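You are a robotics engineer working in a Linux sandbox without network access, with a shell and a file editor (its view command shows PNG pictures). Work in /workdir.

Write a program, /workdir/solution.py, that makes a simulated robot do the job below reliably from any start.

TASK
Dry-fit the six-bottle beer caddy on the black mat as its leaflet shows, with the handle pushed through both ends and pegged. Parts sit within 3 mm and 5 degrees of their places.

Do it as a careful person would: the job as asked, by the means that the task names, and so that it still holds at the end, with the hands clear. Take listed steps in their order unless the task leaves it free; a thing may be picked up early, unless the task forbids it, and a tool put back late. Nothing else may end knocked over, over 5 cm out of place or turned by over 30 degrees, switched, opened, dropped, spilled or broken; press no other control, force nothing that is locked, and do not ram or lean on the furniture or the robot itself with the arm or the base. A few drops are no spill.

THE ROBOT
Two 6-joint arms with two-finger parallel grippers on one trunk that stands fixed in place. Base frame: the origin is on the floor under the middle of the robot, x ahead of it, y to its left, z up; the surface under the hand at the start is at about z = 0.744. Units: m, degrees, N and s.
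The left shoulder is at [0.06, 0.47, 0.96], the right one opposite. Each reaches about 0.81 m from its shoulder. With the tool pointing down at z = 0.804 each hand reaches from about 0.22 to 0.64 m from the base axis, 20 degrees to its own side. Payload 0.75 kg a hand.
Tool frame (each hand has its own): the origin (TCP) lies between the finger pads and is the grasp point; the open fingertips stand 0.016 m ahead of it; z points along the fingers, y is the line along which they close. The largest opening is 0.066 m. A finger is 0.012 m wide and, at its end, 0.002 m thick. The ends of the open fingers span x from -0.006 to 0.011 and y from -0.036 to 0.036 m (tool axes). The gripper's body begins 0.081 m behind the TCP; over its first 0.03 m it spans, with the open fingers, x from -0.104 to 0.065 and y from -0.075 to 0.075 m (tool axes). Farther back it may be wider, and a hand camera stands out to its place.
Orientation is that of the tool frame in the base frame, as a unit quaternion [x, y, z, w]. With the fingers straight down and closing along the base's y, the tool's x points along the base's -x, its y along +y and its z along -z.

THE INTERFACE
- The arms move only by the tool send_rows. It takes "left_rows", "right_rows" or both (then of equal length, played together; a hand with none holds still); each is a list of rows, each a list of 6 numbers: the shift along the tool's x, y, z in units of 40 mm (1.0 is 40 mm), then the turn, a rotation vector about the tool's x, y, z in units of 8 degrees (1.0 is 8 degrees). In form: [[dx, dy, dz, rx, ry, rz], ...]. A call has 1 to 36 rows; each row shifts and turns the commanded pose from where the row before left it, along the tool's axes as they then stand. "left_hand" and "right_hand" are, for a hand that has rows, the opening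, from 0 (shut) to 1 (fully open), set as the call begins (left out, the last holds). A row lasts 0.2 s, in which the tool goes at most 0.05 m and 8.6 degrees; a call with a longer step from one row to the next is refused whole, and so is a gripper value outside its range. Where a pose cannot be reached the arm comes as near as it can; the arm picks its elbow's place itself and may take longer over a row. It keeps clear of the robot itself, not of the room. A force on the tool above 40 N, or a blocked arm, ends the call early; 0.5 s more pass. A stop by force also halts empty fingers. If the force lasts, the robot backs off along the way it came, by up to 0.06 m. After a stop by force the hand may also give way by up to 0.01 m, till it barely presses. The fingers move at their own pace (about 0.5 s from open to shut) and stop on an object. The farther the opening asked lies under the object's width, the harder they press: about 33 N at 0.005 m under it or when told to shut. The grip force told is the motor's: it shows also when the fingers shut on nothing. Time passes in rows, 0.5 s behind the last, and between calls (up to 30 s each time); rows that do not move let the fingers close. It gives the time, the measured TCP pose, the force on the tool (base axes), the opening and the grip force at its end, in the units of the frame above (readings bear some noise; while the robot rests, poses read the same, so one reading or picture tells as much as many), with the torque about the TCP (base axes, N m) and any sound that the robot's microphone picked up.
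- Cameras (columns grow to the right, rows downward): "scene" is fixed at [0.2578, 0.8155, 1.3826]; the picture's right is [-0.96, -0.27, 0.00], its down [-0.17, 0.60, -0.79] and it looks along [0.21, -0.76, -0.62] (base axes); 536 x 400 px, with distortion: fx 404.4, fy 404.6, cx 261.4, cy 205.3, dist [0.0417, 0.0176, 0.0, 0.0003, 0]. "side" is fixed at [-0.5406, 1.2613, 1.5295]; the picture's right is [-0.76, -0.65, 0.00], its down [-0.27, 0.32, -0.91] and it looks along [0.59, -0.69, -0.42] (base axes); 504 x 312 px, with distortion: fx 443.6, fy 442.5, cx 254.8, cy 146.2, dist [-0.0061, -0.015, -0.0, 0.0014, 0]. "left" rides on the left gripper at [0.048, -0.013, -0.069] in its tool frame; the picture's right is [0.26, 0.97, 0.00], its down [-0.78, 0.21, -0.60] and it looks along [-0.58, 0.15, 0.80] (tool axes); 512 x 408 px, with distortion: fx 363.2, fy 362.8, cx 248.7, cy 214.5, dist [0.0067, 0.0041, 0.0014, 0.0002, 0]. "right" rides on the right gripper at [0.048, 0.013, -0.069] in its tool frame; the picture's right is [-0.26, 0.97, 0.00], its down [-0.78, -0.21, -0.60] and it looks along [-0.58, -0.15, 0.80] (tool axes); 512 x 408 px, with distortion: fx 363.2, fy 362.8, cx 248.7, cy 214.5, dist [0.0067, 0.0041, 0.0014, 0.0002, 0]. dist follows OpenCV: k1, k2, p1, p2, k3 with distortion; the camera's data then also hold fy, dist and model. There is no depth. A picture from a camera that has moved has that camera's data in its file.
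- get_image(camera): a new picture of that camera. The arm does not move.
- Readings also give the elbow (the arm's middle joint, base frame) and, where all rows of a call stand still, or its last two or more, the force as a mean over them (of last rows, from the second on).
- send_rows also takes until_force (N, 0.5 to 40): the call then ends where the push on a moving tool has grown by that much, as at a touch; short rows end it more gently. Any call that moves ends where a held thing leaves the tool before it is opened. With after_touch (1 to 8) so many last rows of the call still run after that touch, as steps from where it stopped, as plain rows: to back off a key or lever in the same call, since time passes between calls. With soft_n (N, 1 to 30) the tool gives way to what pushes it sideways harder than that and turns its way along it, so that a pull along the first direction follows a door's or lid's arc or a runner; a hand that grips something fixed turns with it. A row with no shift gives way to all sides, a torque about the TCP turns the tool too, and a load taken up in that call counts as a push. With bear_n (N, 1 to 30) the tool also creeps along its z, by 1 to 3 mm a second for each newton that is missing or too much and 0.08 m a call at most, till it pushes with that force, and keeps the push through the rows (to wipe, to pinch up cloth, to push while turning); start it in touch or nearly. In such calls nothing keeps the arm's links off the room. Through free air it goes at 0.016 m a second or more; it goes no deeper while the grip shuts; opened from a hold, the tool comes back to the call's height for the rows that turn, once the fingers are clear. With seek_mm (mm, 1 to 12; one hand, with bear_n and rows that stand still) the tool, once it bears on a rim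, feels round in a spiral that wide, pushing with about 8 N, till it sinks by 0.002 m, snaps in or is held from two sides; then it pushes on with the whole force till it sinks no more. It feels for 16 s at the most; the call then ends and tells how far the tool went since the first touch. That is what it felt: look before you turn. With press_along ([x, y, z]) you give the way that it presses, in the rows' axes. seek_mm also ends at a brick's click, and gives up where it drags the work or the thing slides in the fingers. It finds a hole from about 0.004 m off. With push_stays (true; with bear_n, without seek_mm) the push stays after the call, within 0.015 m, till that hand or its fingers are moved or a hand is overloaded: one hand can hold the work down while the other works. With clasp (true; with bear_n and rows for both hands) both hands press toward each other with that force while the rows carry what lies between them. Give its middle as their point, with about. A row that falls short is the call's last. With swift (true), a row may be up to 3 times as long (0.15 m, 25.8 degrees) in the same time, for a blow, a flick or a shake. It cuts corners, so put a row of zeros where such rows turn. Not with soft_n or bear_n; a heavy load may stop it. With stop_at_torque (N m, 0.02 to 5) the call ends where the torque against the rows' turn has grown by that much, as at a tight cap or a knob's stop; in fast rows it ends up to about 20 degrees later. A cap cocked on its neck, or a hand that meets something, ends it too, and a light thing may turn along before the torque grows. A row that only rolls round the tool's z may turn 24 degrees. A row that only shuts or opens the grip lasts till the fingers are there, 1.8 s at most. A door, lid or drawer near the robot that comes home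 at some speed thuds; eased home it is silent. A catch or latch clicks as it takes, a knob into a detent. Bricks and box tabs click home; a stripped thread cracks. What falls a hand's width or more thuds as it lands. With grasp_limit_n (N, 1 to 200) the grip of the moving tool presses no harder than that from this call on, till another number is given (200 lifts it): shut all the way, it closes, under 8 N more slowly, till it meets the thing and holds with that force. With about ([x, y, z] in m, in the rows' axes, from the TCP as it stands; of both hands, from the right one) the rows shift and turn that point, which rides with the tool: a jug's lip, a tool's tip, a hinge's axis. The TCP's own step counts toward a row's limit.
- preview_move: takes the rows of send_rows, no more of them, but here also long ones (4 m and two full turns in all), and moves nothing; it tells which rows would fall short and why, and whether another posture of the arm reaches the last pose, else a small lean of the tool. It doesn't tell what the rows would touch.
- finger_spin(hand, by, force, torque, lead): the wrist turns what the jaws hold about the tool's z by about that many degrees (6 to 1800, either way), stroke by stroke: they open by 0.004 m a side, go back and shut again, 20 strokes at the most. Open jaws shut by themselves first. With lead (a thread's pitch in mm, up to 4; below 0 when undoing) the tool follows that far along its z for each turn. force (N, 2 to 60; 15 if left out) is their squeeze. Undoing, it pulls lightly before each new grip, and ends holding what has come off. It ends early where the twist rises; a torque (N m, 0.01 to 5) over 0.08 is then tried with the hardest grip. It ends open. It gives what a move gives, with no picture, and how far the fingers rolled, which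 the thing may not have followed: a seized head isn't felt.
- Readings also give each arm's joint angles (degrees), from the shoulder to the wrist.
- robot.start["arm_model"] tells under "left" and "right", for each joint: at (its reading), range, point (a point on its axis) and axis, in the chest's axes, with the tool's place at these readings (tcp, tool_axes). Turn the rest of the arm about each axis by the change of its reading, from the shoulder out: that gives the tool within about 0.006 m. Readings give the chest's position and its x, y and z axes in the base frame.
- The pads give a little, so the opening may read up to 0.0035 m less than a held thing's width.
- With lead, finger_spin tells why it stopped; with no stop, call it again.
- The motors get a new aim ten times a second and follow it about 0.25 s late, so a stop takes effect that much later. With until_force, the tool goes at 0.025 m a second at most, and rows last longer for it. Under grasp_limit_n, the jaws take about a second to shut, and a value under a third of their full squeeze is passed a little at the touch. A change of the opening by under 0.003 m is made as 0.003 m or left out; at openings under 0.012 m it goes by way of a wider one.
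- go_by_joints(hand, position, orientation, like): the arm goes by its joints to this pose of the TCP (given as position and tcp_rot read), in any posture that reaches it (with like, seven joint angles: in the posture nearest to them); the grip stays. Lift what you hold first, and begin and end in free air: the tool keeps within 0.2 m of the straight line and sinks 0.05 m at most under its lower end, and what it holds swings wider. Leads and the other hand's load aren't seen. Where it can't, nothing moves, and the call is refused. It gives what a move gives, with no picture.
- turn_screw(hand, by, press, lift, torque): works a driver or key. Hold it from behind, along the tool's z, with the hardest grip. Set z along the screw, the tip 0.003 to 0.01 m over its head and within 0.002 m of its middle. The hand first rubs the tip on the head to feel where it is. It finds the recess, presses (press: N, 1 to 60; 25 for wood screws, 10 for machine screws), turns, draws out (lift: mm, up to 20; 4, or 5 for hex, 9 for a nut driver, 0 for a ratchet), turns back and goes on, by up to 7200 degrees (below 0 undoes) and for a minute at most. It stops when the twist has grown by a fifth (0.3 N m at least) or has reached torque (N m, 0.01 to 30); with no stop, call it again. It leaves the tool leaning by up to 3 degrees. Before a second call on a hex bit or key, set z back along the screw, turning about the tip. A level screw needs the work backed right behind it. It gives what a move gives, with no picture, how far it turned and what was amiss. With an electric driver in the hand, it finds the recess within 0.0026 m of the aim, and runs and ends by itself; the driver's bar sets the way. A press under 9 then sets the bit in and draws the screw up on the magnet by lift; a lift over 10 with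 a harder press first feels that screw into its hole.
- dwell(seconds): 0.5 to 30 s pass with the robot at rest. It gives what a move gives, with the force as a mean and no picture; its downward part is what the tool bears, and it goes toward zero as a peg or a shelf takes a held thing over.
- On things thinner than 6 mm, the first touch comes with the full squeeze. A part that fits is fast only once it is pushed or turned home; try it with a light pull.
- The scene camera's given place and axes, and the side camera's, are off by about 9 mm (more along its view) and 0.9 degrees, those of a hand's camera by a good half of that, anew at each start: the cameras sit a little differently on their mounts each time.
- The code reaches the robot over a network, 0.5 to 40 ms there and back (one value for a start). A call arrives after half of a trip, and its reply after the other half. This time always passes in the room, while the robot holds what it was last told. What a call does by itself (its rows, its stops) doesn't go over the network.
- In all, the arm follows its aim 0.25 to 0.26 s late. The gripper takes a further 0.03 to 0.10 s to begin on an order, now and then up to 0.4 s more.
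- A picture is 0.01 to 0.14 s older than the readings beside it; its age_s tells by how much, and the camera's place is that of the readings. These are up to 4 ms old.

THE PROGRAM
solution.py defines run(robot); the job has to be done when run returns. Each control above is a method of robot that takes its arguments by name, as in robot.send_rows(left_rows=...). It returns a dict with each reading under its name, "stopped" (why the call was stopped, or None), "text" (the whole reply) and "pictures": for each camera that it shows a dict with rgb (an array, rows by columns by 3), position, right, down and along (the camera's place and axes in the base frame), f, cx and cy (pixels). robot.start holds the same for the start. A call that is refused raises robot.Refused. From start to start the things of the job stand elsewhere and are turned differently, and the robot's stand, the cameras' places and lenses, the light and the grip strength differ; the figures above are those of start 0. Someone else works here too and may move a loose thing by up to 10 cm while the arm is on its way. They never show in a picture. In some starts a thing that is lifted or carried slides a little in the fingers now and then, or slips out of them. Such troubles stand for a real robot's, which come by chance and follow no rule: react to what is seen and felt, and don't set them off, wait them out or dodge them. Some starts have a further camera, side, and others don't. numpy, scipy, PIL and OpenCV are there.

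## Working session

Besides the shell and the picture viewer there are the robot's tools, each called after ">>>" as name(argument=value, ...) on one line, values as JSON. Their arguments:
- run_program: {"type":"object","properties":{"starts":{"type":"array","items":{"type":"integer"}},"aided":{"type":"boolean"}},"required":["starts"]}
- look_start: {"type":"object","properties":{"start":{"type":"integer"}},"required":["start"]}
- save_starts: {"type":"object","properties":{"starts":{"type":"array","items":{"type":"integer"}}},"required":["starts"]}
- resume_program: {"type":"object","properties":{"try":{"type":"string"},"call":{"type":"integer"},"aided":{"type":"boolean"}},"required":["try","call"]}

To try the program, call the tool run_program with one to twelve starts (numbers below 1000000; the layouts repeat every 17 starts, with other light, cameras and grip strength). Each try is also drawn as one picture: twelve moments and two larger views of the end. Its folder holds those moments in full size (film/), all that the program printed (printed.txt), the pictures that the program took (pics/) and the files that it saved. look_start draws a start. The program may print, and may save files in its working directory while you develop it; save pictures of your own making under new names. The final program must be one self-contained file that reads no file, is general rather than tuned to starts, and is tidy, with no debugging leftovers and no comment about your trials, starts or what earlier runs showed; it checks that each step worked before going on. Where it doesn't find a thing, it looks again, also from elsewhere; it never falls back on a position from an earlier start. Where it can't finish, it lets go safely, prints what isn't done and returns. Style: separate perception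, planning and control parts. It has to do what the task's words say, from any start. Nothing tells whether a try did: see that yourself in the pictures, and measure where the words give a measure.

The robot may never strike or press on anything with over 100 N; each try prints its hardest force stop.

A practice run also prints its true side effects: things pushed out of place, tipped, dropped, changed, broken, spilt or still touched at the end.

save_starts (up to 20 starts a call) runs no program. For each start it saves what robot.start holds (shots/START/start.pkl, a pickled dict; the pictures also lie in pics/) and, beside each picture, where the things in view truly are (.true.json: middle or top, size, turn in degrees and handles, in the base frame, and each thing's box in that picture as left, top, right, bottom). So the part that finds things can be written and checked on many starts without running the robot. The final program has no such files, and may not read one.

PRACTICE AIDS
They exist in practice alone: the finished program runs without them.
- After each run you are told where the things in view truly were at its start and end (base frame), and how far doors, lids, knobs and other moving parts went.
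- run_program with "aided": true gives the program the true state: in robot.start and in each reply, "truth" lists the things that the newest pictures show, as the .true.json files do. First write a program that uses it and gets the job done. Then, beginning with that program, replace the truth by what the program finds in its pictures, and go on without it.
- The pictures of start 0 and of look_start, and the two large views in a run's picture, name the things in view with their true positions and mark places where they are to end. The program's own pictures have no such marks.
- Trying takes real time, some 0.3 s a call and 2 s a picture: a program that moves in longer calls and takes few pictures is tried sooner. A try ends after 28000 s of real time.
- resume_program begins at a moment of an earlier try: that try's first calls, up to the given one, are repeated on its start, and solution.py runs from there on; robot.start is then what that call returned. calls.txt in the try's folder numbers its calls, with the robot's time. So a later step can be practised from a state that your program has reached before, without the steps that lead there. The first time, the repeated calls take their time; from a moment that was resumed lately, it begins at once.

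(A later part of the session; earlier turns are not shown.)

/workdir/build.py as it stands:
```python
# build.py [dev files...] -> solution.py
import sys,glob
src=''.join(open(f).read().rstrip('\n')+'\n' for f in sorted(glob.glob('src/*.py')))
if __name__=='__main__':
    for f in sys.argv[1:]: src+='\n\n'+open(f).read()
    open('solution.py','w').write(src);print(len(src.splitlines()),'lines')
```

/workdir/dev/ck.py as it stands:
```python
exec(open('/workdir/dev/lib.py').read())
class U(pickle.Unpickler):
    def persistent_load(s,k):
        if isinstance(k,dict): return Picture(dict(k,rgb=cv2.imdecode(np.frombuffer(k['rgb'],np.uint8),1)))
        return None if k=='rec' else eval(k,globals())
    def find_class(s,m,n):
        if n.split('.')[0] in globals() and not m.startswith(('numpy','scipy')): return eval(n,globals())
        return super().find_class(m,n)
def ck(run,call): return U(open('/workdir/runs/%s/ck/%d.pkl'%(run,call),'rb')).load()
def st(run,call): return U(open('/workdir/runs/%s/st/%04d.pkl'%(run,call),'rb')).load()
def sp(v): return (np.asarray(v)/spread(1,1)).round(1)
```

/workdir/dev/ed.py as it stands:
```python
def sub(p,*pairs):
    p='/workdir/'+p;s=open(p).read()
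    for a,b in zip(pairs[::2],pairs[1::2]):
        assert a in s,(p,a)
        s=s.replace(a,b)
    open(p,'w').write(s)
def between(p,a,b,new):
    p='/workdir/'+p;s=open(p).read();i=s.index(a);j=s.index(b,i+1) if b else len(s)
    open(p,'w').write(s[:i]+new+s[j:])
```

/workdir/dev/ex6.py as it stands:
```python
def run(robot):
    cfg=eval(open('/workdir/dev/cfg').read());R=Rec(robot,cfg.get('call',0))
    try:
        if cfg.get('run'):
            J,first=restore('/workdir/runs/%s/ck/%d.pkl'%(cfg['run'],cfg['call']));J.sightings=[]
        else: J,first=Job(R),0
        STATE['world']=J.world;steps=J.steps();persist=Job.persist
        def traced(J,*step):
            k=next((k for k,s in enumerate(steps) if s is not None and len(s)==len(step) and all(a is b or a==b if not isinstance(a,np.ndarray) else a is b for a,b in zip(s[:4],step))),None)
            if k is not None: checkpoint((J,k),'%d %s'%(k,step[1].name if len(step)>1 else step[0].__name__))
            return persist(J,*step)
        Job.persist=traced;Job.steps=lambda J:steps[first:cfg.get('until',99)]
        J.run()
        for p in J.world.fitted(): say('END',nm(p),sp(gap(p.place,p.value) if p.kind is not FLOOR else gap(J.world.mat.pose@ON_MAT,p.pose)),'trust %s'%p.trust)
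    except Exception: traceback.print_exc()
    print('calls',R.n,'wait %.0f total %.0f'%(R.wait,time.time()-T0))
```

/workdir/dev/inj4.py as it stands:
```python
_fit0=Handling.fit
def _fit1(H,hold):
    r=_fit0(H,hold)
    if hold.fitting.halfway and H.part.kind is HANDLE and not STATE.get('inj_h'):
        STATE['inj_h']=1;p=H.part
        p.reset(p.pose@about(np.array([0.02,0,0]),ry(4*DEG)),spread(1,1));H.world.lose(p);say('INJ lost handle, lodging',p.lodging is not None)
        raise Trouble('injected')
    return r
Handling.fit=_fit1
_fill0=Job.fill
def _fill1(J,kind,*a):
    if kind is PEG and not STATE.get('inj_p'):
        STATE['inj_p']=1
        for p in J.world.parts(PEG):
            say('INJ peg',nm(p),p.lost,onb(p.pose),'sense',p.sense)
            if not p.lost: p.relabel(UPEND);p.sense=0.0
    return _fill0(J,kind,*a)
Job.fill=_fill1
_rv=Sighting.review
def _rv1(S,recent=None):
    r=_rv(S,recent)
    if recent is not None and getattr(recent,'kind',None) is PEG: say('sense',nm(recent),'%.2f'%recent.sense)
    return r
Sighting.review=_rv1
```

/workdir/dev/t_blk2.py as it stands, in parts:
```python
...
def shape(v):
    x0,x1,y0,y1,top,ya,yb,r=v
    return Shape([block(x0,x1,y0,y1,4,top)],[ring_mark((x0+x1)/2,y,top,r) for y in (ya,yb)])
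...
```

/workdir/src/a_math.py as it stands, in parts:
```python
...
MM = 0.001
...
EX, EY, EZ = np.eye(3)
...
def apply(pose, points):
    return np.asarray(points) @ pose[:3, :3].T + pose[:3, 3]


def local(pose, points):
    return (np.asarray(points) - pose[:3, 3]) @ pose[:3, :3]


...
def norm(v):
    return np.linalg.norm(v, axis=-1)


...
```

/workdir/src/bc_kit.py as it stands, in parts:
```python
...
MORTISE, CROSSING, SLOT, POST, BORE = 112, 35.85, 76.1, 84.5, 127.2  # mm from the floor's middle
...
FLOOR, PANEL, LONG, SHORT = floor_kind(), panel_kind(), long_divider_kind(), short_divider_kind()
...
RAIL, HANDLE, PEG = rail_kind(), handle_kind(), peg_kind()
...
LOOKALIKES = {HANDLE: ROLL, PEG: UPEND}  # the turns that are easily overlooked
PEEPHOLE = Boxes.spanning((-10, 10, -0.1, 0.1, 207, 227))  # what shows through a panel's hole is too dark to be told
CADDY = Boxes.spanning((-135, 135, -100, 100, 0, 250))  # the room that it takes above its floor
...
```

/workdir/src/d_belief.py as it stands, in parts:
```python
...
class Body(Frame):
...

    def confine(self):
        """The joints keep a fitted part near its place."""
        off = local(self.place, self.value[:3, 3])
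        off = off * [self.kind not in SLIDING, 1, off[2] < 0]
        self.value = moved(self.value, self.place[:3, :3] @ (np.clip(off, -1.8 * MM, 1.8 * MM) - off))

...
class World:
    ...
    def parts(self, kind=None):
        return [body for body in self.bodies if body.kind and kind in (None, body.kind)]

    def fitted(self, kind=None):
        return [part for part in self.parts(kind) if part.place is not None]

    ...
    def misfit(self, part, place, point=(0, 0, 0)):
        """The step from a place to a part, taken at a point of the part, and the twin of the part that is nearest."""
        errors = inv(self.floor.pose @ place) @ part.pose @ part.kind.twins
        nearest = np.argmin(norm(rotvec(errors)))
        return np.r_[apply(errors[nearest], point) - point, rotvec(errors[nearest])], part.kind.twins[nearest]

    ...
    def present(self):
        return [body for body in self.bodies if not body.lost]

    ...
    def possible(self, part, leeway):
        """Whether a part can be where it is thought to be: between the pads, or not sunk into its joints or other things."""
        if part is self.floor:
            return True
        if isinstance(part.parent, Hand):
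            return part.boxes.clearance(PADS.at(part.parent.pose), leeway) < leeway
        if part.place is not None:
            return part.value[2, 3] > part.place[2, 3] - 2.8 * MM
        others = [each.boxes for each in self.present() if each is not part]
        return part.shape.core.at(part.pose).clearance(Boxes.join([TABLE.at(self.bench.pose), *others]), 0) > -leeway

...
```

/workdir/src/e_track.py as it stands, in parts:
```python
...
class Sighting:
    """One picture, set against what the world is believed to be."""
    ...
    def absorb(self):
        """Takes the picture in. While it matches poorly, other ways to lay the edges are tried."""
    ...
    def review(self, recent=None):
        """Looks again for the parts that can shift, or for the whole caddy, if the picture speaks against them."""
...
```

```bash
cd /workdir && n=$(grep -n "INJ lost" runs/073_start268/log.txt | cut -d: -f1); sed -n "$((n-5)),$((n+110))p" runs/073_start268/log.txt | sed 's/ lead \[[^]]*\]//; s/  */ /g; s/\(floor\|end_panel\|long_divider\|short_divider\|red_slat\|pale_slat\|top_rail\)[0-9] [0-9]*\/[-0-9.]*!\? \?//g' | cut -c1-170
```

```text
 630 690 glide -> right err [-2.6 1.6 1.1] 0.3 F [12. 7. 1.] w 47.0
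 631 691 regain -> ('end_panel0', True)
 631 691 regain -> ('floor0', True)
 631 692 look -> left handle0 329/0.81
 631 692 fit -> (array([113. , 2.1, -0.8, -1. , -0.5, -0.9]), 'floor', array([ 0.2, -1.8, 0.5, 0.4, 0.1, -3.8]))
 631 692 INJ lost handle, lodging True
 631 692 recover 
 631 692 seek handle0
 631 692 inspect handle0 trust [0. 0.]
 631 692 best -> right promise 1.11
 633 694 travel -> 2 corners q[ 19. 12. 87. 45. 42. 130.] right err [-1.3 0.5 -0.1] 0.2 F [15. 4. 1.] w 65.9
 634 696 look -> right handle0 737/0.72
 634 696 inspect -> trust [3. 3.]
 634 696 inspect handle0 trust [0. 0.]
 634 696 best -> right promise 0.78
 635 698 look -> right handle0 737/0.71
 635 698 inspect -> trust [3. 3.]
 635 698 inspect handle0 trust [0. 0.]
 635 699 best -> right promise 1.55
 636 700 travel -> 3 corners q[ 69. -5. 127. -3. 35. 3.] right err [-0.5 -0. 4.1] 0.6 F [ 3. 11. -1.] w 65.9
 637 702 regain -> ('handle0', True)
 637 702 look -> right handle0 386/0.36
 637 702 inspect -> trust [0.5 0.5]
 637 702 inspect handle0 trust [0.5 0.5]
 637 702 best -> left promise 1.53
 640 705 travel -> 4 corners q[ 52. 37. 72. 14. 67. 162.] left err [ 2.8 -0.5 -2.9] 0.3 F [ 2. -3. 4.] w 65.9
 641 706 regain -> ('handle0', False)
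 641 707 look -> left handle0 763/0.79!
 641 707 inspect -> trust [ 3. -0.12]
 641 707 inspect handle0 trust [3. 0.]
 641 707 best -> left promise 1.06
 642 708 travel -> 2 corners q[58. 30. 84. -0. 82. -5.] left err [-0.9 -0.4 0. ] 0.6 F [ 8. -12. -3.] w 65.9
 643 710 regain -> ('handle0', False)
 643 710 look -> left handle0 802/0.00!
 643 710 inspect -> trust [-1. -0.6]
 644 711 look -> scene 
 645 712 look -> side 
 645 715 best -> [ 526. -174. 1012.] x[-0.06 -1. 0.03] z[-0.17 -0.02 -0.99] score 448 wit 2 [(137, 535), (122, 529), (0, 0), (0, 0), (0, 0), (-2, 39), (0, 4)]
 645 715 inspect handle0 trust [0. 0.]
 645 716 best -> right promise 2.50
 646 717 travel -> 2 corners q[ 51. -6. 106. -40. 58. 8.] right err [-0.6 2.7 -4.1] 0.9 F [-5. -8. -4.] w 65.9
 647 718 look -> right 
 647 718 inspect -> trust [0. 0.]
 647 722 best -> [ 531. -265. 944.] x[0.08 0.99 0.08] z[ 1. -0.09 0.02] score 467 wit 2 [(206, 530), (216, 500), (0, 0), (0, 0), (0, 0), (-2, 9), (-3, 16), (-3, 304)]
 647 722 inspect handle0 trust [0. 0.]
 647 722 best -> right promise 1.12
 648 724 travel -> 2 corners q[ 49. 6. 101. -42. 75. 25.] right err [-2. 0.9 -2. ] 0.4 F [ -7. -10. -3.] w 65.9
 649 725 look -> right 
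 649 725 inspect -> trust [0. 0.]
 649 729 best -> [ 531. -265. 944.] x[0.08 0.99 0.08] z[ 1. -0.09 0.04] score 443 wit 2 [(209, 514), (214, 500), (0, 0), (0, 0), (0, 0), (-1, 6), (-3, 16), (-5, 304), (-5
 649 729 inspect handle0 trust [0. 0.]
 649 729 best -> right promise 1.55
 650 730 travel -> 2 corners q[ 37. 27. 57. -15. 101. 1.] right err [-0.9 -1.1 -0.5] 0.3 F [-14. -13. -8.] w 65.9
 651 731 look -> right 
 651 731 inspect -> trust [0. 0.]
 651 736 best -> [ 531. -266. 943.] x[0.08 0.99 0.1 ] z[ 1. -0.09 0.04] score 386 wit 2 [(232, 582), (236, 565), (0, 0), (0, 0), (0, 0), (-1, 4), (-3, 16), (-9, 321), (-3
 651 736 inspect handle0 trust [0. 0.]
 651 736 best -> right promise 1.05
 652 739 travel -> 3 corners q[ 56. 27. 111. -110. 76. -85.] right err [ 0.2 1.2 -0.8] 0.4 F [-5. -8. 4.] w 65.9
 653 739 look -> right 
 653 739 inspect -> trust [0. 0.]
 653 744 best -> [ 534. -265. 975.] x[-0.07 -1. 0. ] z[0.01 0. 1. ] score 555 wit 3 [(198, 532), (168, 532), (0, 0), (0, 0), (0, 0), (0, 4), (0, 0), (9, 34), (10, 48), (1
 653 744 inspect handle0 trust [0. 0.]
 653 744 best -> right promise 2.24
 654 747 look -> right handle0 636/0.52
 654 747 inspect -> trust [ 3. -0.12]
 654 747 inspect handle0 trust [3. 0.]
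 654 747 best -> right promise 2.96
 656 749 travel -> 3 corners q[ 42. 19. 82. -61. 92. -12.] right err [-0.3 -0.3 -2.7] 0.6 F [-10. -10. -4.] w 65.9
 657 750 look -> right handle0 493/0.23
 657 750 inspect -> trust [2.74 0.23]
 657 750 inspect handle0 trust [2.74 0.23]
 657 750 best -> right promise 2.60
 658 751 travel -> 2 corners q[ 56. 23. 86. -77. 92. -59.] right err [-0.2 0.9 -1.7] 0.3 F [1. 2. 5.] w 65.9
 659 752 look -> right handle0 692/0.26
 659 752 inspect -> trust [3. 0.04]
 659 752 seek -> (False, '[ 534. -266. 976.] x[-0.08 -1. 0. ] z[ 0.04 -0. 1. ]')
 659 753 plan -> [('right', 0.1)]
 659 753 take handle0 right c[35. 0. 0.] tilt 88 head 2 q[ 31. 15. 131. -145. 59. -109.] cost 0.1
 660 754 travel -> 2 corners q[ 42. 6. 146. -136. 67. -109.] right err [-0.6 -2. 2.7] 0.6 F [ 6. 7. -8.] w 65.9
 661 755 regain -> ('handle0', False)
 661 755 look -> right handle0 437/0.00!
 661 755 approach TROUBLE the handle is not where it was
 661 755 take TROUBLE the handle is not where it was
 661 755 recover 
 661 755 seek handle0
 661 755 inspect handle0 trust [0. 0.]
 661 756 best -> right promise 2.93
 662 757 travel -> 2 corners q[ 55. 6. 128. -100. 80. -5.] right err [ 1.2 0.7 -4.7] 1.3 F [-2. -5. -3.] w 65.9
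 663 758 look -> right handle0 729/0.33
 663 758 inspect -> trust [ 1.93 -0.09]
 663 758 inspect handle0 trust [1.93 0. ]
 663 758 best -> right promise 2.89
 664 759 travel -> 2 corners q[ 47. -4. 142. -96. 49. 71.] right err [-0.5 0.8 3.4] 0.1 F [ 6. 7. -4.] w 65.9
 665 760 look -> right handle0 727/0.47
 665 760 inspect -> trust [ 3. -0.23]
 665 760 inspect handle0 trust [3. 0.]
 665 760 best -> right promise 3.17
 666 761 travel -> 3 corners q[ 47. 19. 85. -45. 61. 16.] right err [-0.1 -1.4 -0.5] 0.4 F [-10. -11. -3.] w 65.9
 667 763 look -> right handle0 573/0.23
 667 763 inspect -> trust [2.69 0.07]
 667 763 seek -> (False, '[ 531. -265. 976.] x[-0.1 -1. -0.01] z[ 0.04 -0.01 1. ]')
 667 764 plan -> [('right', 0.1)]
 667 764 take handle0 right c[-35. 0. 0.] tilt 88 head -14 q[ 47. 27. 109. -110. 69. 49.] cost 0.1
 669 765 travel -> 3 corners q[ 59. 22. 117. -101. 77. 50.] right err [-0.3 -0.1 -1. ] 0.3 F [2. 2. 4.] w 65.9
 670 766 look -> right handle0 416/0.91
 671 767 glide -> right err [ 0.2 0.1 -0.1] 0.3 F [-9. -9. 3.] w 46.1
 672 768 look -> right handle0 579/0.65
 673 768 glide -> right err [-1.7 -0.3 0.3] 0.3 F [-8. -8. 3.] w 46.1
 673 768 settle [-0.7 0.2 1.6 0.3 -0.1 -0. ]
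 676 769 settle -> [0.7 0.4 0. 0.1 0.3 0.1]
 677 770 take -> [-0.9 -0. 0.3 0. -0.3 -0. ]
 678 771 glide -> right err [ 0.7 -2.2 -0.5] 0.3 F [-7. -9. 5.] w 17.1
 679 772 glide -> right err [ 0.6 3.6 -0. ] 0.7 F [ 8. 12. -8.] w 17.1
 680 773 glide -> right err [-0.1 3.1 0.2] 0.5 F [ 7. 10. -9.] w 17.1
 681 775 glide -> right err [0.5 3.9 0.2] 0.7 F [ 7. 8. -10.] w 17.1
```

```bash
cd /workdir && sed -n 225,287p src/h_fit.py; sed -n 195,340p src/e_track.py
```

```text
    def __init__(self, world, place, end):
        def stages(wiggle):
            return [*self.through(0, -118, wiggle), *self.onward(0, (-99, -70, -20), 9), *self.onward(0, (-20, self.BALANCED), 5)]

        super().__init__(world, place, end, -150, stages, lambda x: np.abs(x) / 100)


class SecondHole(Threading):
    """Held lightly near its tip, so that it does not bind, the handle is led through the other panel and set in the middle."""

    begun, squeeze = True, 3

    def __init__(self, world, place, along):
        def stages(wiggle):
            centring = Stage(1, spread((0.8, 3, 3), 3), [self.pose(self.SEATED)] * 2, 2.5, end * EX, 6)
            return [*self.through(2, 106, wiggle), *self.onward(2, (125, 142), 6), centring] if self.reached < 122 else [centring]

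        end = -1 if along > 0 else 1
        super().__init__(world, place, end, self.SEATED - abs(along), stages, lambda x: np.abs(end * x - 78) / 12)

    def charge(self, grips):
        """The hand's own camera should face the tip."""
        return super().charge(grips) + 0.5 * (1 + self.end * grips[..., 0, 0])


def threaded(world):
    """Whether the handle is well on its way through the panels."""
    return np.all(np.abs(world.misfit(*world.parts(HANDLE), *HANDLE.places)[0]) < spread((160, 25, 25), 15))


def handle_fittings(world, place):
    if threaded(world):
        return [SecondHole(world, place, world.misfit(*world.parts(HANDLE), place)[0][0] / MM)]
    return [FirstHole(world, place, end) for end in (1, -1)]


def peg_fittings(world, place):
    """The peg is tilted, so that the rim of its pin dips into the bore as it is drawn across the handle. Set upright, it
    draws the handle to where its head clears the panel."""
    tip, panel = (0, 0, -26), min(world.fitted(PANEL), key=lambda each: norm(each.place[:3, 3] - place[:3, 3]))
    outward = np.sign(place[0, 3])

    def fitting(side, drop):
        def stages(wiggle):
            strokes = [(0, wiggle, 30, 15), (0, wiggle, 24.5, 15), (0, -1, 23.5, 15), (wiggle - 1, -1.5, 23, 15),
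                       (1 - wiggle, -1.5, 22.5, 15), (0, -1, 22, 12), (0, 0, 21, 5), (0, 0, 18, 0)]
            path = [offset(tip, (along, side * across, up), (side * tilt, 0, 0)) for along, across, up, tilt in strokes]
            beside = [offset(tip, (outward, 0, up)) for up in (17, 10)]
            return [Stage(0, spread((0.3, 0.5, 1), (2, 1.5, 30)), path, 5), Stage(1, None, [path[-1], *beside], 3),
                    Stage(2, None, [beside[-1], shift(z=drop * MM)], 4)]

        mates = [(support, tip) for support in (world.fitted(HANDLE)[0], panel, world.floor)]
        made = Fitting(world, place, mates, offset(tip, (0, 0, 55), (side * 15, 0, 0)), stages, drop / 10)
        made.leeway, made.care = 4.5 * MM, 1.5
        return made

    return [fitting(side, drop) for side in (1, -1) for drop in (1, 6, 10)]


# The leaflet's steps after the floor: a kind, its fittings, and which of its places are filled, the far ones first.
STEPS = [(PANEL, panel_fittings, (0, 1)), (LONG, long_divider_fittings, (0,)), (SHORT, short_divider_fittings, (0, 1)),
         (PALE, slat_fittings, (0, 1)), (RED, slat_fittings, (0, 1)), (PALE, slat_fittings, (2, 3)),
         (RAIL, rail_fittings, (0, 1)), (HANDLE, handle_fittings, (0,)), (PEG, peg_fittings, (0, 1))]

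    def lay_all(self):
        """Lays the edges that stand firmly together, and the loose ones body by body, the plainest first."""
        bodies = self.world.present()
        seen = self.stretches(bodies, spacing=25, margin=-10)
        firm, loose = (np.bincount(seen.owner, seen.length * mask, len(bodies)) for mask in (seen.firm, ~seen.firm))
        groups = [(amount / 2, [body], False) for body, amount in zip(bodies, loose)]
        for root in {body.root: None for body in bodies}:
            family = [k for k, body in enumerate(bodies) if (body.root is root and firm[k] > 0) or body.parent is root]
            groups.append((firm[family].sum(), [bodies[k] for k in family], True))
        for amount, frames, still in sorted(groups, key=lambda group: -group[0]):
            if amount > 10:
                self.lay(frames, still)
        self.assess()

    def assess(self):
        bodies = self.world.present()
        self.evidence = dict(zip(bodies, self.weigh(self.probe(bodies), len(bodies))))
        to_bench = inv(self.world.bench.pose)
        carried = [body.boxes.grown(1.5 * MM) for body in bodies if isinstance(body.parent, Hand)]
        self.eye, self.screens = to_bench @ self.camera.pose, Boxes.join([self.arms(), *carried]).at(to_bench)

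    def arms(self):
        fingers = [shape.boxes.at(pose) for hand in self.world.hands.values() for shape, pose in hand.fingers()]
        return Boxes.join([self.solids()[1], *fingers]).grown(1.5 * MM)

    def total(self, bodies):
        return sum((self.evidence[body] for body in bodies), Evidence())

    def refind(self, body, share, step=np.eye(4)):
        """Looks for a body, and for what is fitted to it, within a share of its play around where a step takes it."""
        frames, held, (play, at) = self.world.family(body), isinstance(body.parent, Hand), body.play()
        saved, last, before, overall = self.belief.save(), body.pose, self.total(frames), self.total(self.evidence)
        body.value = inv(body.parent.pose) @ step @ last
        body.disturb(play * share, at)
        if self.lay(frames) and self.world.possible(body, 4 * MM):
            self.assess()
            after = self.total(frames)
            gain = min(after.margin[0] - max(before.margin[0], 0), self.total(self.evidence).margin[0] - overall.margin[0])
            unproven = held and body.may_slide and abs(gap(last, body.pose)[0]) > 3.5 * MM and after.votes[1] < 1.2
            if after.support[0] > (0.27 if after.votes[1] > 2 else 0.35) and not (after.against or unproven) and gain > 15:
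                self.refound.append(body)
                return True
        self.belief.restore(saved)
        self.assess()
        return False

    def regain(self, body):
        """Looks for a body that is not at its last place: very near first, and last where it would sink or swing to in a hand."""
        held, (_, at) = isinstance(body.parent, Hand), body.play()
        if body.kind in BOARDS:
            steps = frame(place=np.outer([18 * MM, 34 * MM], at[2, 1] * at[:3, 1] - EZ))
        else:
            steps = at @ frame(ry(np.array([9, -9, 20, -20]) * DEG)) @ inv(at)
        near = [(0.35 if held else 0.15,)] * (body.place is None)
        return any(self.refind(body, *search) for search in [*near, (1,), *[(0.7, step) for step in steps] * held])

    def see_through(self, body):
        """Nothing speaks for a body if the picture shows more of what it would hide than of itself."""
        others = [each for each in self.evidence if each is not body]
        body.lost = True
        without = sum(self.weigh(self.probe(others), len(others)), Evidence())
        body.lost = False
        if without.margin[0] > self.total(self.evidence).margin[0] + 20:
            self.evidence[body] = Evidence(self.evidence[body].amount)

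    def clue(self, body):
        """What the picture shows besides all other bodies."""
        return Clue(self.picture, self.camera.pose, self.arms(), [each for each in self.world.present() if each is not body])

    def slide(self, body):
        """Shifts a long part along its length if the picture shows that it ends elsewhere."""
        shifts = np.arange(-100, 101, 2) * MM
        steps = frame(place=np.outer(shifts, EX))
        scores = self.clue(body).score(Marks(body.shape.edges, body.shape.soft, 1200), body.pose @ steps, 2.5)
        lying = body.parent is self.world.bench and not body.aloft  # only what lies about can have gone far
        odds = 100 * (shifts / (40 * MM)) ** 2 * (not (lying or body.doubted))
        best = np.argmax(scores - odds)
        if scores[best] - min(odds[best], 10) < max(scores[49:52].max(), 0) + 25:
            return
        saved, before = self.belief.save(), self.evidence[body]
        body.value = body.value @ steps[best]
        body.disturb(spread((5, 0.5, 0.5), 0.3))
        self.lay([body])
        self.assess()
        after = self.evidence[body]
        telling = after.votes[1] > before.votes[1] + 0.3 or after.support[0] > 1.4 * before.support[0]
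        if telling and after.support[0] > 0.3 and after.votes[:2].sum() > before.votes[:2].sum() + 1 and not after.against:
            self.refound.append(body)
        else:
            self.belief.restore(saved)
            self.assess()

    def bore_vote(self, handle, quarters):
        """1 if one of these faces of the handle shows a dark spot where a bore would be, less than 0 if it plainly shows none."""
        eye = self.camera.pose
        rings = np.array([np.c_[circle(0, 0, radius, 12), np.zeros(12)] for radius in (2.2 * MM, 6.8 * MM)])
        spots = frame(place=[np.array([end * BORE + x, y, 9]) * MM for end in (1, -1) for x in range(-5, 6) for y in (-1, 0, 1)])
        spots = (inv(eye) @ handle.pose @ frame(rx(np.array(quarters) * 90 * DEG))[:, None] @ spots).reshape(-1, 4, 4)
        places, points = spots[:, :3, 3], np.array([apply(spot, rings) for spot in spots])
        sizes = -9 * MM * self.picture.focal[0] * np.sum(places * spots[:, :3, 2], 1) / norm(places) ** 2
        points = points[(sizes > 3.2) & (places[:, 2] > 0.03) & self.picture.inside(self.picture.project(points)).all((1, 2))]
        if not len(points):
            return 0
        screens = Boxes.join([self.arms(), *[body.boxes for body in self.world.present() if body is not handle]])
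        shown = np.isinf(screens.entry(eye[:3, 3], apply(eye, points).reshape(-1, 3))).reshape(len(points), -1).all(1)
        light = np.log(self.picture.sample(self.picture.project(points)).sum(-1) + 20)
        darkness = np.max(shown * (np.percentile(light[:, 1], 25, 1) - np.percentile(light[:, 0], 60, 1)))
        return 1 if darkness > 0.4 else -0.4 * (darkness < 0.15 and shown.sum() > 30 and self.evidence[handle].votes[1] > 0)

    def pin_vote(self, peg):
        """Up to 1 if the picture shows the pin at the end of the head where it is thought to be, down to -1 if at the other."""
        marks, poses = Marks(peg.shape.edges, peg.shape.soft, 1200), np.array([peg.pose, peg.pose @ UPEND])
        here, there = self.clue(peg).score(marks, poses, 2.5, True)
        return np.clip((here - there) / 40, -1, 1)

    def regain_parts(self, recent):
        free = [part for part in self.evidence
                if part.kind and (part.place is None or part.kind in (PANEL, LONG, PEG) or part is recent)]
        for part in sorted(free, key=lambda each: self.evidence[each].margin[0]):
            if self.evidence[part].against:
                self.regain(part)
        return self.total(self.evidence).margin[0]

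    def review(self, recent=None):
        """Looks again for the parts that can shift, or for the whole caddy, if the picture speaks against them."""
        caddy, saved = self.total(self.world.family(self.world.floor)), self.belief.save()
        margin = self.regain_parts(recent)
        if caddy.margin[0] < 0.08 * caddy.amount[0] - 10:
            unmoved = self.belief.save()
            self.belief.restore(saved)
            self.assess()
            if not self.regain(self.world.floor) or self.regain_parts(recent) < margin + 30:
                self.belief.restore(unmoved)
                self.assess()
        for body in self.evidence:
            if body.may_slide and (body is recent or body.place is not None):
                self.slide(body)
            if body.kind is HANDLE and body.place is None and self.evidence[body].support[0] > 0.3:
                body.sense = np.clip(body.sense + self.bore_vote(body, (0, 2)) - self.bore_vote(body, (1, 3)), -2, 2)
            if body.kind is PEG and body is recent and self.evidence[body].support[0] > 0.2:
                body.sense = np.clip(body.sense + self.pin_vote(body), -2, 2)
        if recent in self.evidence and recent is not self.world.floor and recent not in self.refound:
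            self.see_through(recent)
        for body, evidence in self.evidence.items():
            body.trust = np.full(2, 0.5) if body in self.refound else np.clip(body.trust + evidence.votes[:2], -1, 3)
```

```bash
cd /workdir && n=$(grep -n "INJ lost" runs/073_start268/log.txt | cut -d: -f1); sed -n "$((n+110)),$((n+175))p" runs/073_start268/log.txt | sed 's/ lead \[[^]]*\]//; s/  */ /g; s/\(floor\|end_panel\|long_divider\|short_divider\|red_slat\|pale_slat\|top_rail\)[0-9] [0-9]*\/[-0-9.]*!\? \?//g' | cut -c1-170; ls runs/073_start268/ck | sort -n | tail -4; ls runs/073_start268/st | awk '$1>="0630"' | head -20 | tr '\n' ' '; cat dev/t_x.py | head -30
```

```text
 681 775 glide -> right err [0.5 3.9 0.2] 0.7 F [ 7. 8. -10.] w 17.1
 681 775 plan -> [('right', 1.9)]
 681 775 fit handle0 fitting 0.0 right c[-36. 0. 0.] tilt 90 head 3 q[ 48. 30. 106. -125. 61. -125.] cost 1.9
 682 777 TEXT ['stopped in row 10 (right hand): the arm was blocked; the commanded pose is now the measured one'] stopped in row 10 (right hand): the arm was blocked; the
 683 777 send TROUBLE the right arm was stopped: stopped in row 10 (right hand): the arm was blocked; the commanded pose is now the measured one
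 683 777 travel TROUBLE the right arm was stopped: stopped in row 10 (right hand): the arm was blocked; the commanded pose is now the measured one
 683 777 fit TROUBLE the right arm was stopped: stopped in row 10 (right hand): the arm was blocked; the commanded pose is now the measured one
 683 777 recover 
 684 779 regain -> ('handle0', False)
 684 779 look -> right handle0 614/0.00! | inhand [-0.9 -0. 0.3 0. -0.3 -0. ]
 684 779 plan -> [('right', 1.9)]
 684 779 fit handle0 fitting 0.0 right c[36. 0. -0.] tilt 90 head 2 q[ 49. 30. 106. -124. 62. -125.] cost 1.9
 685 781 TEXT ['stopped in row 5 (right hand): the arm was blocked; the commanded pose is now the measured one'] stopped in row 5 (right hand): the arm was blocked; the c
 686 781 send TROUBLE the right arm was stopped: stopped in row 5 (right hand): the arm was blocked; the commanded pose is now the measured one
 686 781 travel TROUBLE the right arm was stopped: stopped in row 5 (right hand): the arm was blocked; the commanded pose is now the measured one
 686 781 fit TROUBLE the right arm was stopped: stopped in row 5 (right hand): the arm was blocked; the commanded pose is now the measured one
 686 781 recover 
 687 783 regain -> ('handle0', False)
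 687 783 look -> right handle0 614/0.00! | inhand [-0.9 -0. 0.3 0. -0.3 -0. ]
 687 783 plan -> [('right', 1.9)]
 687 783 fit handle0 fitting 0.0 right c[36. 0. -0.] tilt 90 head 2 q[ 49. 30. 106. -124. 62. -126.] cost 1.9
 688 785 TEXT ['stopped in row 5 (right hand): the arm was blocked; the commanded pose is now the measured one'] stopped in row 5 (right hand): the arm was blocked; the c
 689 786 send TROUBLE the right arm was stopped: stopped in row 5 (right hand): the arm was blocked; the commanded pose is now the measured one
 689 786 travel TROUBLE the right arm was stopped: stopped in row 5 (right hand): the arm was blocked; the commanded pose is now the measured one
 689 786 fit TROUBLE the right arm was stopped: stopped in row 5 (right hand): the arm was blocked; the commanded pose is now the measured one
 689 786 put_down 
 690 789 travel -> 2 corners q[ 20. -22. 108. 0. 80. 20.] left err [3.5 0.3 2.1] 0.3 F [ 9. -2. 7.] w 65.9
 691 793 TEXT ['stopped in row 16 (right hand): the held thing left the tool; the commanded pose is now the measured one'] stopped in row 16 (right hand): the held thing 
 692 794 send TROUBLE the handle slipped out of the right hand
 692 794 travel TROUBLE the handle slipped out of the right hand
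 692 794 put_down TROUBLE the handle slipped out of the right hand
 692 794 recover 
 693 794 grip -> right F [-3. -3. -1.] w 8.0
 693 795 best -> left promise 0.13
 694 796 travel -> 2 corners q[ 40. 16. 114. 149. 18. -3.] left err [ 4.1 -0.6 -2.9] 0.7 F [0. 1. 3.] w 65.9
 695 797 look -> left peg1 144/0.59
 695 797 seek handle0
 695 797 inspect handle0 trust [0. 0.]
 695 797 best -> right promise 3.09
 696 799 travel -> 2 corners q[ 40. 6. 101. -61. 60. -68.] right err [ 0.3 -0.5 -3.2] 0.3 F [-10. -8. -3.] w 65.9
 697 800 regain -> ('handle0', False)
 697 800 look -> right handle0 697/0.00!
 697 800 inspect -> trust [-1. -0.32]
 698 801 look -> scene 
 699 802 look -> side 
 699 804 best -> [ 513. -310. 926.] x[ 0.22 0.98 -0.04] z[ 0.86 -0.18 0.47] score 166 wit 1 [(143, 591), (0, 24), (0, 0)]
 699 804 inspect handle0 trust [0. 0.]
 699 804 best -> right promise 2.96
 700 805 travel -> 3 corners q[ 50. 18. 104. -63. 73. 36.] right err [-0.3 1.6 0.4] 0.6 F [0. 2. 6.] w 65.9
 701 806 look -> right 
 701 806 inspect -> trust [0. 0.]
 701 808 best -> [ 510. -309. 940.] x[-0.18 -0.98 -0.13] z[-0.93 0.21 -0.29] score 231 wit 1 [(225, 586), (0, 0), (0, 0), (-8, 79)]
 701 808 inspect handle0 trust [0. 0.]
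 701 808 best -> right promise 2.65
 702 809 travel -> 3 corners q[ 21. -14. 137. -39. 18. 3.] right err [-0.8 -0.4 3.7] 0.2 F [10. 6. -1.] w 65.9
 703 810 regain -> ('end_panel1', False)
 703 810 look -> right 
 703 810 inspect -> trust [0. 0.]
 703 813 best -> [ 509. -308. 945.] x[-0.17 -0.98 -0.13] z[-0.94 0.21 -0.28] score 232 wit 1 [(201, 534), (0, 0), (0, 0), (0, 0), (-30, 156)]
 703 813 inspect handle0 trust [0. 0.]
 703 813 best -> right promise 3.32
 704 814 travel -> 2 corners q[ 37. 0. 109. -27. 34. 90.] right err [-2.1 0.1 -1.5] 0.3 F [-8. -8. -4.] w 65.9
 705 815 look -> right 
 705 815 inspect -> trust [0. 0.]
 705 818 best -> [ 509. -308. 945.] x[-0.17 -0.98 -0.13] z[-0.94 0.2 -0.28] score 193 wit 1 [(206, 533), (0, 0), (0, 0), (0, 0), (-28, 156), (-70, 395)]
 705 818 sweep 849
503.pkl
533.pkl
562.pkl
595.pkl
0631.pkl 0634.pkl 0635.pkl 0637.pkl 0641.pkl 0643.pkl 0644.pkl 0645.pkl 0647.pkl 0649.pkl 0651.pkl 0653.pkl 0654.pkl 0657.pkl 0659.pkl 0661.pkl 0663.pkl 0665.pkl 0667.pkl 0670.pkl import sys
exec(open('/workdir/dev/ck.py').read())
run=sys.argv[1]
for call in map(int,sys.argv[3:]):
    w,name,pic,recent=st(run,call)
    s=Sighting(w,name,pic);s.absorb();s.review(recent)
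    for b,e in s.evidence.items():
        if b.kind and sys.argv[2] in b.kind.name and e.amount[0]>50: print(call,name,b.kind.name,e.amount.round(),e.support.round(2),e.votes.round(1),b in s.refound)
```

```bash
cd /workdir && grep -n "core" src/b_shape.py; cat dev/ed.py; cat dev/ck.py | head -30
cat > /tmp/e1.py <<'EOF'
exec(open('dev/ed.py').read())
sub('src/d_belief.py','''        others = [each.boxes for each in self.present() if each is not part]
        return part.shape.core''','''        others = [each.boxes for each in self.present() if each is not part and not each.admits(part, leeway)]
        return part.shape.core''')
sub('src/d_belief.py','''    def confine(self):
''','''    def admits(self, part, leeway):
        """Whether a part points through a hole of this body, which its boxes leave out."""
        if (self.kind, part.kind) == (PANEL, HANDLE):
            return norm(local(part.pose, apply(self.pose, HOLE))[1:]) < leeway
        bores = apply(self.pose, np.outer([1, -1], BORE * MM * EX))
        return (self.kind, part.kind) == (HANDLE, PEG) and norm(local(part.pose, bores)[:, :2]).min() < leeway

    def confine(self):
''')
sub('src/bc_kit.py','''PEEPHOLE = ''','''HOLE = 216.9 * MM * EZ  # the middle of a panel's hole
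PEEPHOLE = ''')
EOF
python3 /tmp/e1.py; grep -n "^def local\|^def apply\|^def norm" -A4 src/a_math.py; grep -n "\bHOLE\b" src/*.py
```

```text
181:        self.core = Boxes(self.boxes.poses[largest], self.boxes.halves[largest])
def sub(p,*pairs):
    p='/workdir/'+p;s=open(p).read()
    for a,b in zip(pairs[::2],pairs[1::2]):
        assert a in s,(p,a)
        s=s.replace(a,b)
    open(p,'w').write(s)
def between(p,a,b,new):
    p='/workdir/'+p;s=open(p).read();i=s.index(a);j=s.index(b,i+1) if b else len(s)
    open(p,'w').write(s[:i]+new+s[j:])
exec(open('/workdir/dev/lib.py').read())
class U(pickle.Unpickler):
    def persistent_load(s,k):
        if isinstance(k,dict): return Picture(dict(k,rgb=cv2.imdecode(np.frombuffer(k['rgb'],np.uint8),1)))
        return None if k=='rec' else eval(k,globals())
    def find_class(s,m,n):
        if n.split('.')[0] in globals() and not m.startswith(('numpy','scipy')): return eval(n,globals())
        return super().find_class(m,n)
def ck(run,call): return U(open('/workdir/runs/%s/ck/%d.pkl'%(run,call),'rb')).load()
def st(run,call): return U(open('/workdir/runs/%s/st/%04d.pkl'%(run,call),'rb')).load()
def sp(v): return (np.asarray(v)/spread(1,1)).round(1)
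70:def apply(pose, points):
71-    return np.asarray(points) @ pose[:3, :3].T + pose[:3, 3]
72-
73-
74:def local(pose, points):
75-    return (np.asarray(points) - pose[:3, 3]) @ pose[:3, :3]
76-
77-
78-def unit(v):
--
83:def norm(v):
84-    return np.linalg.norm(v, axis=-1)
85-
86-
87-def skew(v):
src/bc_kit.py:95:HOLE = 216.9 * MM * EZ  # the middle of a panel's hole
src/d_belief.py:173:            return norm(local(part.pose, apply(self.pose, HOLE))[1:]) < leeway
```

```bash
cd /workdir && cat > /tmp/e2.py <<'EOF'
exec(open('dev/ed.py').read())
between('src/d_belief.py','    def admits(self','    def confine(self)','''    def bears(self, part, leeway):
        """Whether this is a panel, and the part is the handle and sticks through its hole."""
        if (self.kind, part.kind) != (PANEL, HANDLE):
            return False
        return np.all(np.abs(local(part.pose, apply(self.pose, HOLE))) < [140 * MM, leeway, leeway])

''')
between('src/d_belief.py','        others = [each.boxes for each in self.present() if each is not part and not each.admits','        return part.shape.core','''        if part.kind is HANDLE and part.aloft:
            return any(each.bears(part, leeway) for each in self.present())
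        others = [each.boxes for each in self.present() if each is not part]
''')
sub('src/d_belief.py','''"""Whether a part can be where it is thought to be: between the pads, or not sunk into its joints or other things."""''','''"""Whether a part can be where it is thought to be: between the pads, in a hole, or not sunk into other things."""''')
EOF
python3 /tmp/e2.py; sed -n '/def possible/,/def slack/p' src/d_belief.py; python3 build.py
cat > dev/t_poss.py <<'EOF'
import sys
exec(open('/workdir/dev/ck.py').read())
run=sys.argv[1]
for call in map(int,sys.argv[2:]):
    w,name,pic,recent=st(run,call)
    h=w.parts(HANDLE)[0]
    s=Sighting(w,name,pic);s.absorb();s.review(recent)
    print(call,name,h.lost,h.aloft,w.possible(h,4*MM),[sp(np.r_[local(h.pose,apply(p.pose,HOLE)),0,0,0])[:3] for p in w.fitted(PANEL)],sp(w.misfit(h,*HANDLE.places)[0]),h in s.refound,h.trust)
EOF
python3 dev/t_poss.py 073_start268 631 634 635 654 659; python3 dev/t_poss.py 073_start262 564 567 568; grep -n "possible\|clearance" src/f_find.py
```

```text
    def possible(self, part, leeway):
        """Whether a part can be where it is thought to be: between the pads, in a hole, or not sunk into other things."""
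        if part is self.floor:
            return True
        if isinstance(part.parent, Hand):
            return part.boxes.clearance(PADS.at(part.parent.pose), leeway) < leeway
        if part.place is not None:
            return part.value[2, 3] > part.place[2, 3] - 2.8 * MM
        if part.kind is HANDLE and part.aloft:
            return any(each.bears(part, leeway) for each in self.present())
        others = [each.boxes for each in self.present() if each is not part]
        return part.shape.core.at(part.pose).clearance(Boxes.join([TABLE.at(self.bench.pose), *others]), 0) > -leeway

    def slack(self, body):
3615 lines
631 left False True True [array([-0.7, -2.2,  1.7]), array([-225.2,   -6.4,    3.5])] [113.    2.1  -0.8  -1.   -0.5  -0.9] False [3.    0.335]
634 right False True True [array([-3.2, -0.1, -0.8]), array([-227.4,   -0.4,   -8.5])] [115.2   0.5   1.6  -1.    2.    0.1] False [3. 3.]
635 right False True True [array([-3.1, -0.2, -1. ]), array([-227.1,   -0.4,   -8.7])] [115.    0.7   1.8  -1.    2.    0.1] False [3. 3.]
654 right False True False [array([-152.1,   -0.6,    1. ]), array([-376.1,   -0.7,    0.1])] [263.8   1.1  -1.   -2.1   0.3   0.1] False [ 3.    -0.116]
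659 right False True False [array([-152.8,   -3.3,    1.7]), array([-376.7,   -8.4,    2.4])] [264.5   0.3  -0.7  -2.4  -0.1  -1.2] False [3.    0.037]
564 left False True True [array([ 2.5, -2.1,  3.7]), array([-221.9,   -4.7,    5.1])] [109.7   3.5  -2.8   0.1  -0.4  -0.1] False [3. 0.]
567 right False True True [array([4.2, 1.8, 2.1]), array([-221.4,   -1.5,   -2.1])] [107.9  -0.5  -1.    0.8   1.   -0.5] False [3.   2.47]
568 right False True True [array([3.8, 1.3, 1.3]), array([-220.7,   -1. ,   -2.3])] [108.2  -0.1  -0.1   0.6   0.9  -0.3] False [3.    2.338]
136:        floating = np.maximum(part.shape.boxes.at(poses[rows]).clearance(self.ground, 30 * MM), 0)
137:        sunk = part.shape.core.at(poses[rows]).clearance(self.ground, 0)
```

```bash
cd /workdir && python3 - <<'EOF'
exec(open('dev/ed.py').read())
sub('src/d_belief.py','< [140 * MM, leeway, leeway])','< np.array([135, 1, 1]) * MM + leeway)')
EOF
echo "Job.TRIES=4" >> dev/inj4.py; python3 build.py dev/trace.py dev/ex6.py dev/inj4.py; python3 dev/t_poss.py 073_start268 634 654
```

```text
3794 lines
634 right False True True [array([-3.2, -0.1, -0.8]), array([-227.4,   -0.4,   -8.5])] [115.2   0.5   1.6  -1.    2.    0.1] False [3. 3.]
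654 right False True False [array([-152.1,   -0.6,    1. ]), array([-376.1,   -0.7,    0.1])] [263.8   1.1  -1.   -2.1   0.3   0.1] False [ 3.    -0.116]
```

>>> run_program(starts=[262,268])

```text
start 262: the program ran to its end; ended at 759 s after 362 calls; force stops 0; side effects: none; picture: runs/074_start262/film.png
truly, at the start (base frame, m): caddy floor middle [0.552, -0.002, 0.751], turned -90.0 degrees; end panel middle [0.505, -0.332, 0.874], turned 0.0 degrees; pale slat middle [0.419, 0.395, 0.763], turned 0.0 degrees; red slat middle [0.419, 0.226, 0.763], turned 0.0 degrees; pale slat middle [0.419, 0.311, 0.763], turned 0.0 degrees; top rail middle [0.35, -0.002, 0.757], turned -90.0 degrees; short divider middle [0.505, -0.207, 0.781], turned 0.0 degrees; handle peg middle [0.588, 0.36, 0.77], turned -61.0 degrees; end panel middle [0.505, -0.396, 0.874], turned 0.0 degrees; pale slat middle [0.419, 0.353, 0.763], turned 0.0 degrees; red slat middle [0.419, 0.185, 0.763], turned 0.0 degrees; pale slat middle [0.419, 0.269, 0.763], turned 0.0 degrees; top rail middle [0.412, -0.002, 0.757], turned -90.0 degrees; short divider middle [0.505, -0.267, 0.781], turned 0.0 degrees; handle peg middle [0.635, 0.262, 0.766], turned -172.0 degrees; long divider middle [0.335, -0.293, 0.786], turned -90.0 degrees
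truly, at the end (base frame, m): caddy floor middle [0.552, -0.003, 0.751], turned -94.0 degrees; end panel middle [0.545, -0.115, 0.872], turned -4.0 degrees; pale slat middle [0.419, 0.395, 0.763], turned 0.0 degrees; red slat middle [0.419, 0.226, 0.763], turned 0.0 degrees; pale slat middle [0.419, 0.311, 0.763], turned 0.0 degrees; top rail middle [0.35, -0.002, 0.757], turned -90.0 degrees; short divider middle [0.549, -0.035, 0.8], turned -4.0 degrees; handle peg middle [0.588, 0.36, 0.77], turned -61.0 degrees; end panel middle [0.559, 0.109, 0.872], turned 176.0 degrees; pale slat middle [0.419, 0.353, 0.763], turned 0.0 degrees; red slat middle [0.419, 0.185, 0.763], turned 0.0 degrees; pale slat middle [0.419, 0.269, 0.763], turned 0.0 degrees; top rail middle [0.412, -0.002, 0.757], turned -90.0 degrees; short divider middle [0.505, -0.267, 0.781], turned 0.0 degrees; handle peg middle [0.635, 0.262, 0.766], turned -172.0 degrees; long divider middle [0.589, -0.006, 0.763], turned 87.0 degrees
Trouble: the short divider does not sit in its place
Trouble: the short divider does not sit in its place
Trouble: the short divider does not sit in its place
Trouble: no way was found to bring the short divider into its place
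Giving up: too many tries have failed
Not done: one short divider is not fitted; one short divider is not fitted; one red slat is not fitted; one red slat is not fitted; one pale slat is not fitted; one pale slat is not fitted; one pale slat is not fitted; one pale slat is not fitted; one top rail is not fitted; one top rail is not fitted; one handle is not fitted; one peg is not fitted; one peg is not fitted; one long divider sits 7.9 mm and 11.8 degrees off
calls 362 wait 282 total 495

start 268: the program ran to its end; ended at 1698 s after 650 calls; force stops 0; side effects: cad slat01 on the floor; picture: runs/074_start268/film.png
truly, at the start (base frame, m): caddy floor middle [0.547, -0.004, 0.751], turned -94.0 degrees; end panel middle [0.505, -0.332, 0.874], turned 0.0 degrees; pale slat middle [0.539, 0.438, 0.748], turned -17.0 degrees; red slat middle [0.417, 0.227, 0.763], turned 0.0 degrees; pale slat middle [0.419, 0.311, 0.763], turned 0.0 degrees; top rail middle [0.35, -0.002, 0.757], turned -90.0 degrees; short divider middle [0.505, -0.207, 0.781], turned 0.0 degrees; handle peg middle [0.58, 0.33, 0.77], turned -52.0 degrees; end panel middle [0.505, -0.396, 0.874], turned 0.0 degrees; pale slat middle [0.419, 0.353, 0.763], turned 0.0 degrees; red slat middle [0.419, 0.185, 0.763], turned 0.0 degrees; pale slat middle [0.419, 0.269, 0.763], turned 0.0 degrees; top rail middle [0.402, 0.003, 0.757], turned -88.0 degrees; short divider middle [0.505, -0.267, 0.781], turned 0.0 degrees; handle peg middle [0.59, 0.212, 0.772], turned -90.0 degrees; long divider middle [0.335, -0.293, 0.786], turned -90.0 degrees
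truly, at the end (base frame, m): caddy floor middle [0.552, -0.002, 0.751], turned -94.0 degrees; end panel middle [0.543, -0.114, 0.872], turned -5.0 degrees; pale slat middle [0.628, -0.007, 0.837], turned 85.0 degrees; red slat middle [0.477, 0.004, 0.811], turned 85.0 degrees; pale slat middle [0.477, 0.004, 0.785], turned 86.0 degrees; top rail middle [0.35, -0.002, 0.757], turned -90.0 degrees; short divider middle [0.55, -0.038, 0.795], turned -4.0 degrees; handle peg middle [0.58, 0.33, 0.77], turned -52.0 degrees; end panel middle [0.561, 0.11, 0.872], turned 176.0 degrees; red slat middle [0.628, -0.007, 0.811], turned 85.0 degrees; pale slat middle [0.628, -0.007, 0.785], turned 85.0 degrees; top rail middle [0.402, 0.003, 0.757], turned -88.0 degrees; short divider middle [0.556, 0.034, 0.795], turned 176.0 degrees; handle peg middle [0.59, 0.212, 0.772], turned -90.0 degrees; long divider middle [0.553, -0.002, 0.792], turned 86.0 degrees; handle bar middle [0.295, -0.002, 0.761], turned -90.0 degrees
Trouble: the pale slat slipped out of the right hand
Trouble: no pale slat was found
Trouble: no pale slat was found
Trouble: no pale slat was found
Trouble: no pale slat was found
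Giving up: too many tries have failed
Not done: one pale slat is not fitted; one top rail is not fitted; one top rail is not fitted; one handle is not fitted; one peg is not fitted; one peg is not fitted
calls 650 wait 604 total 1221
```

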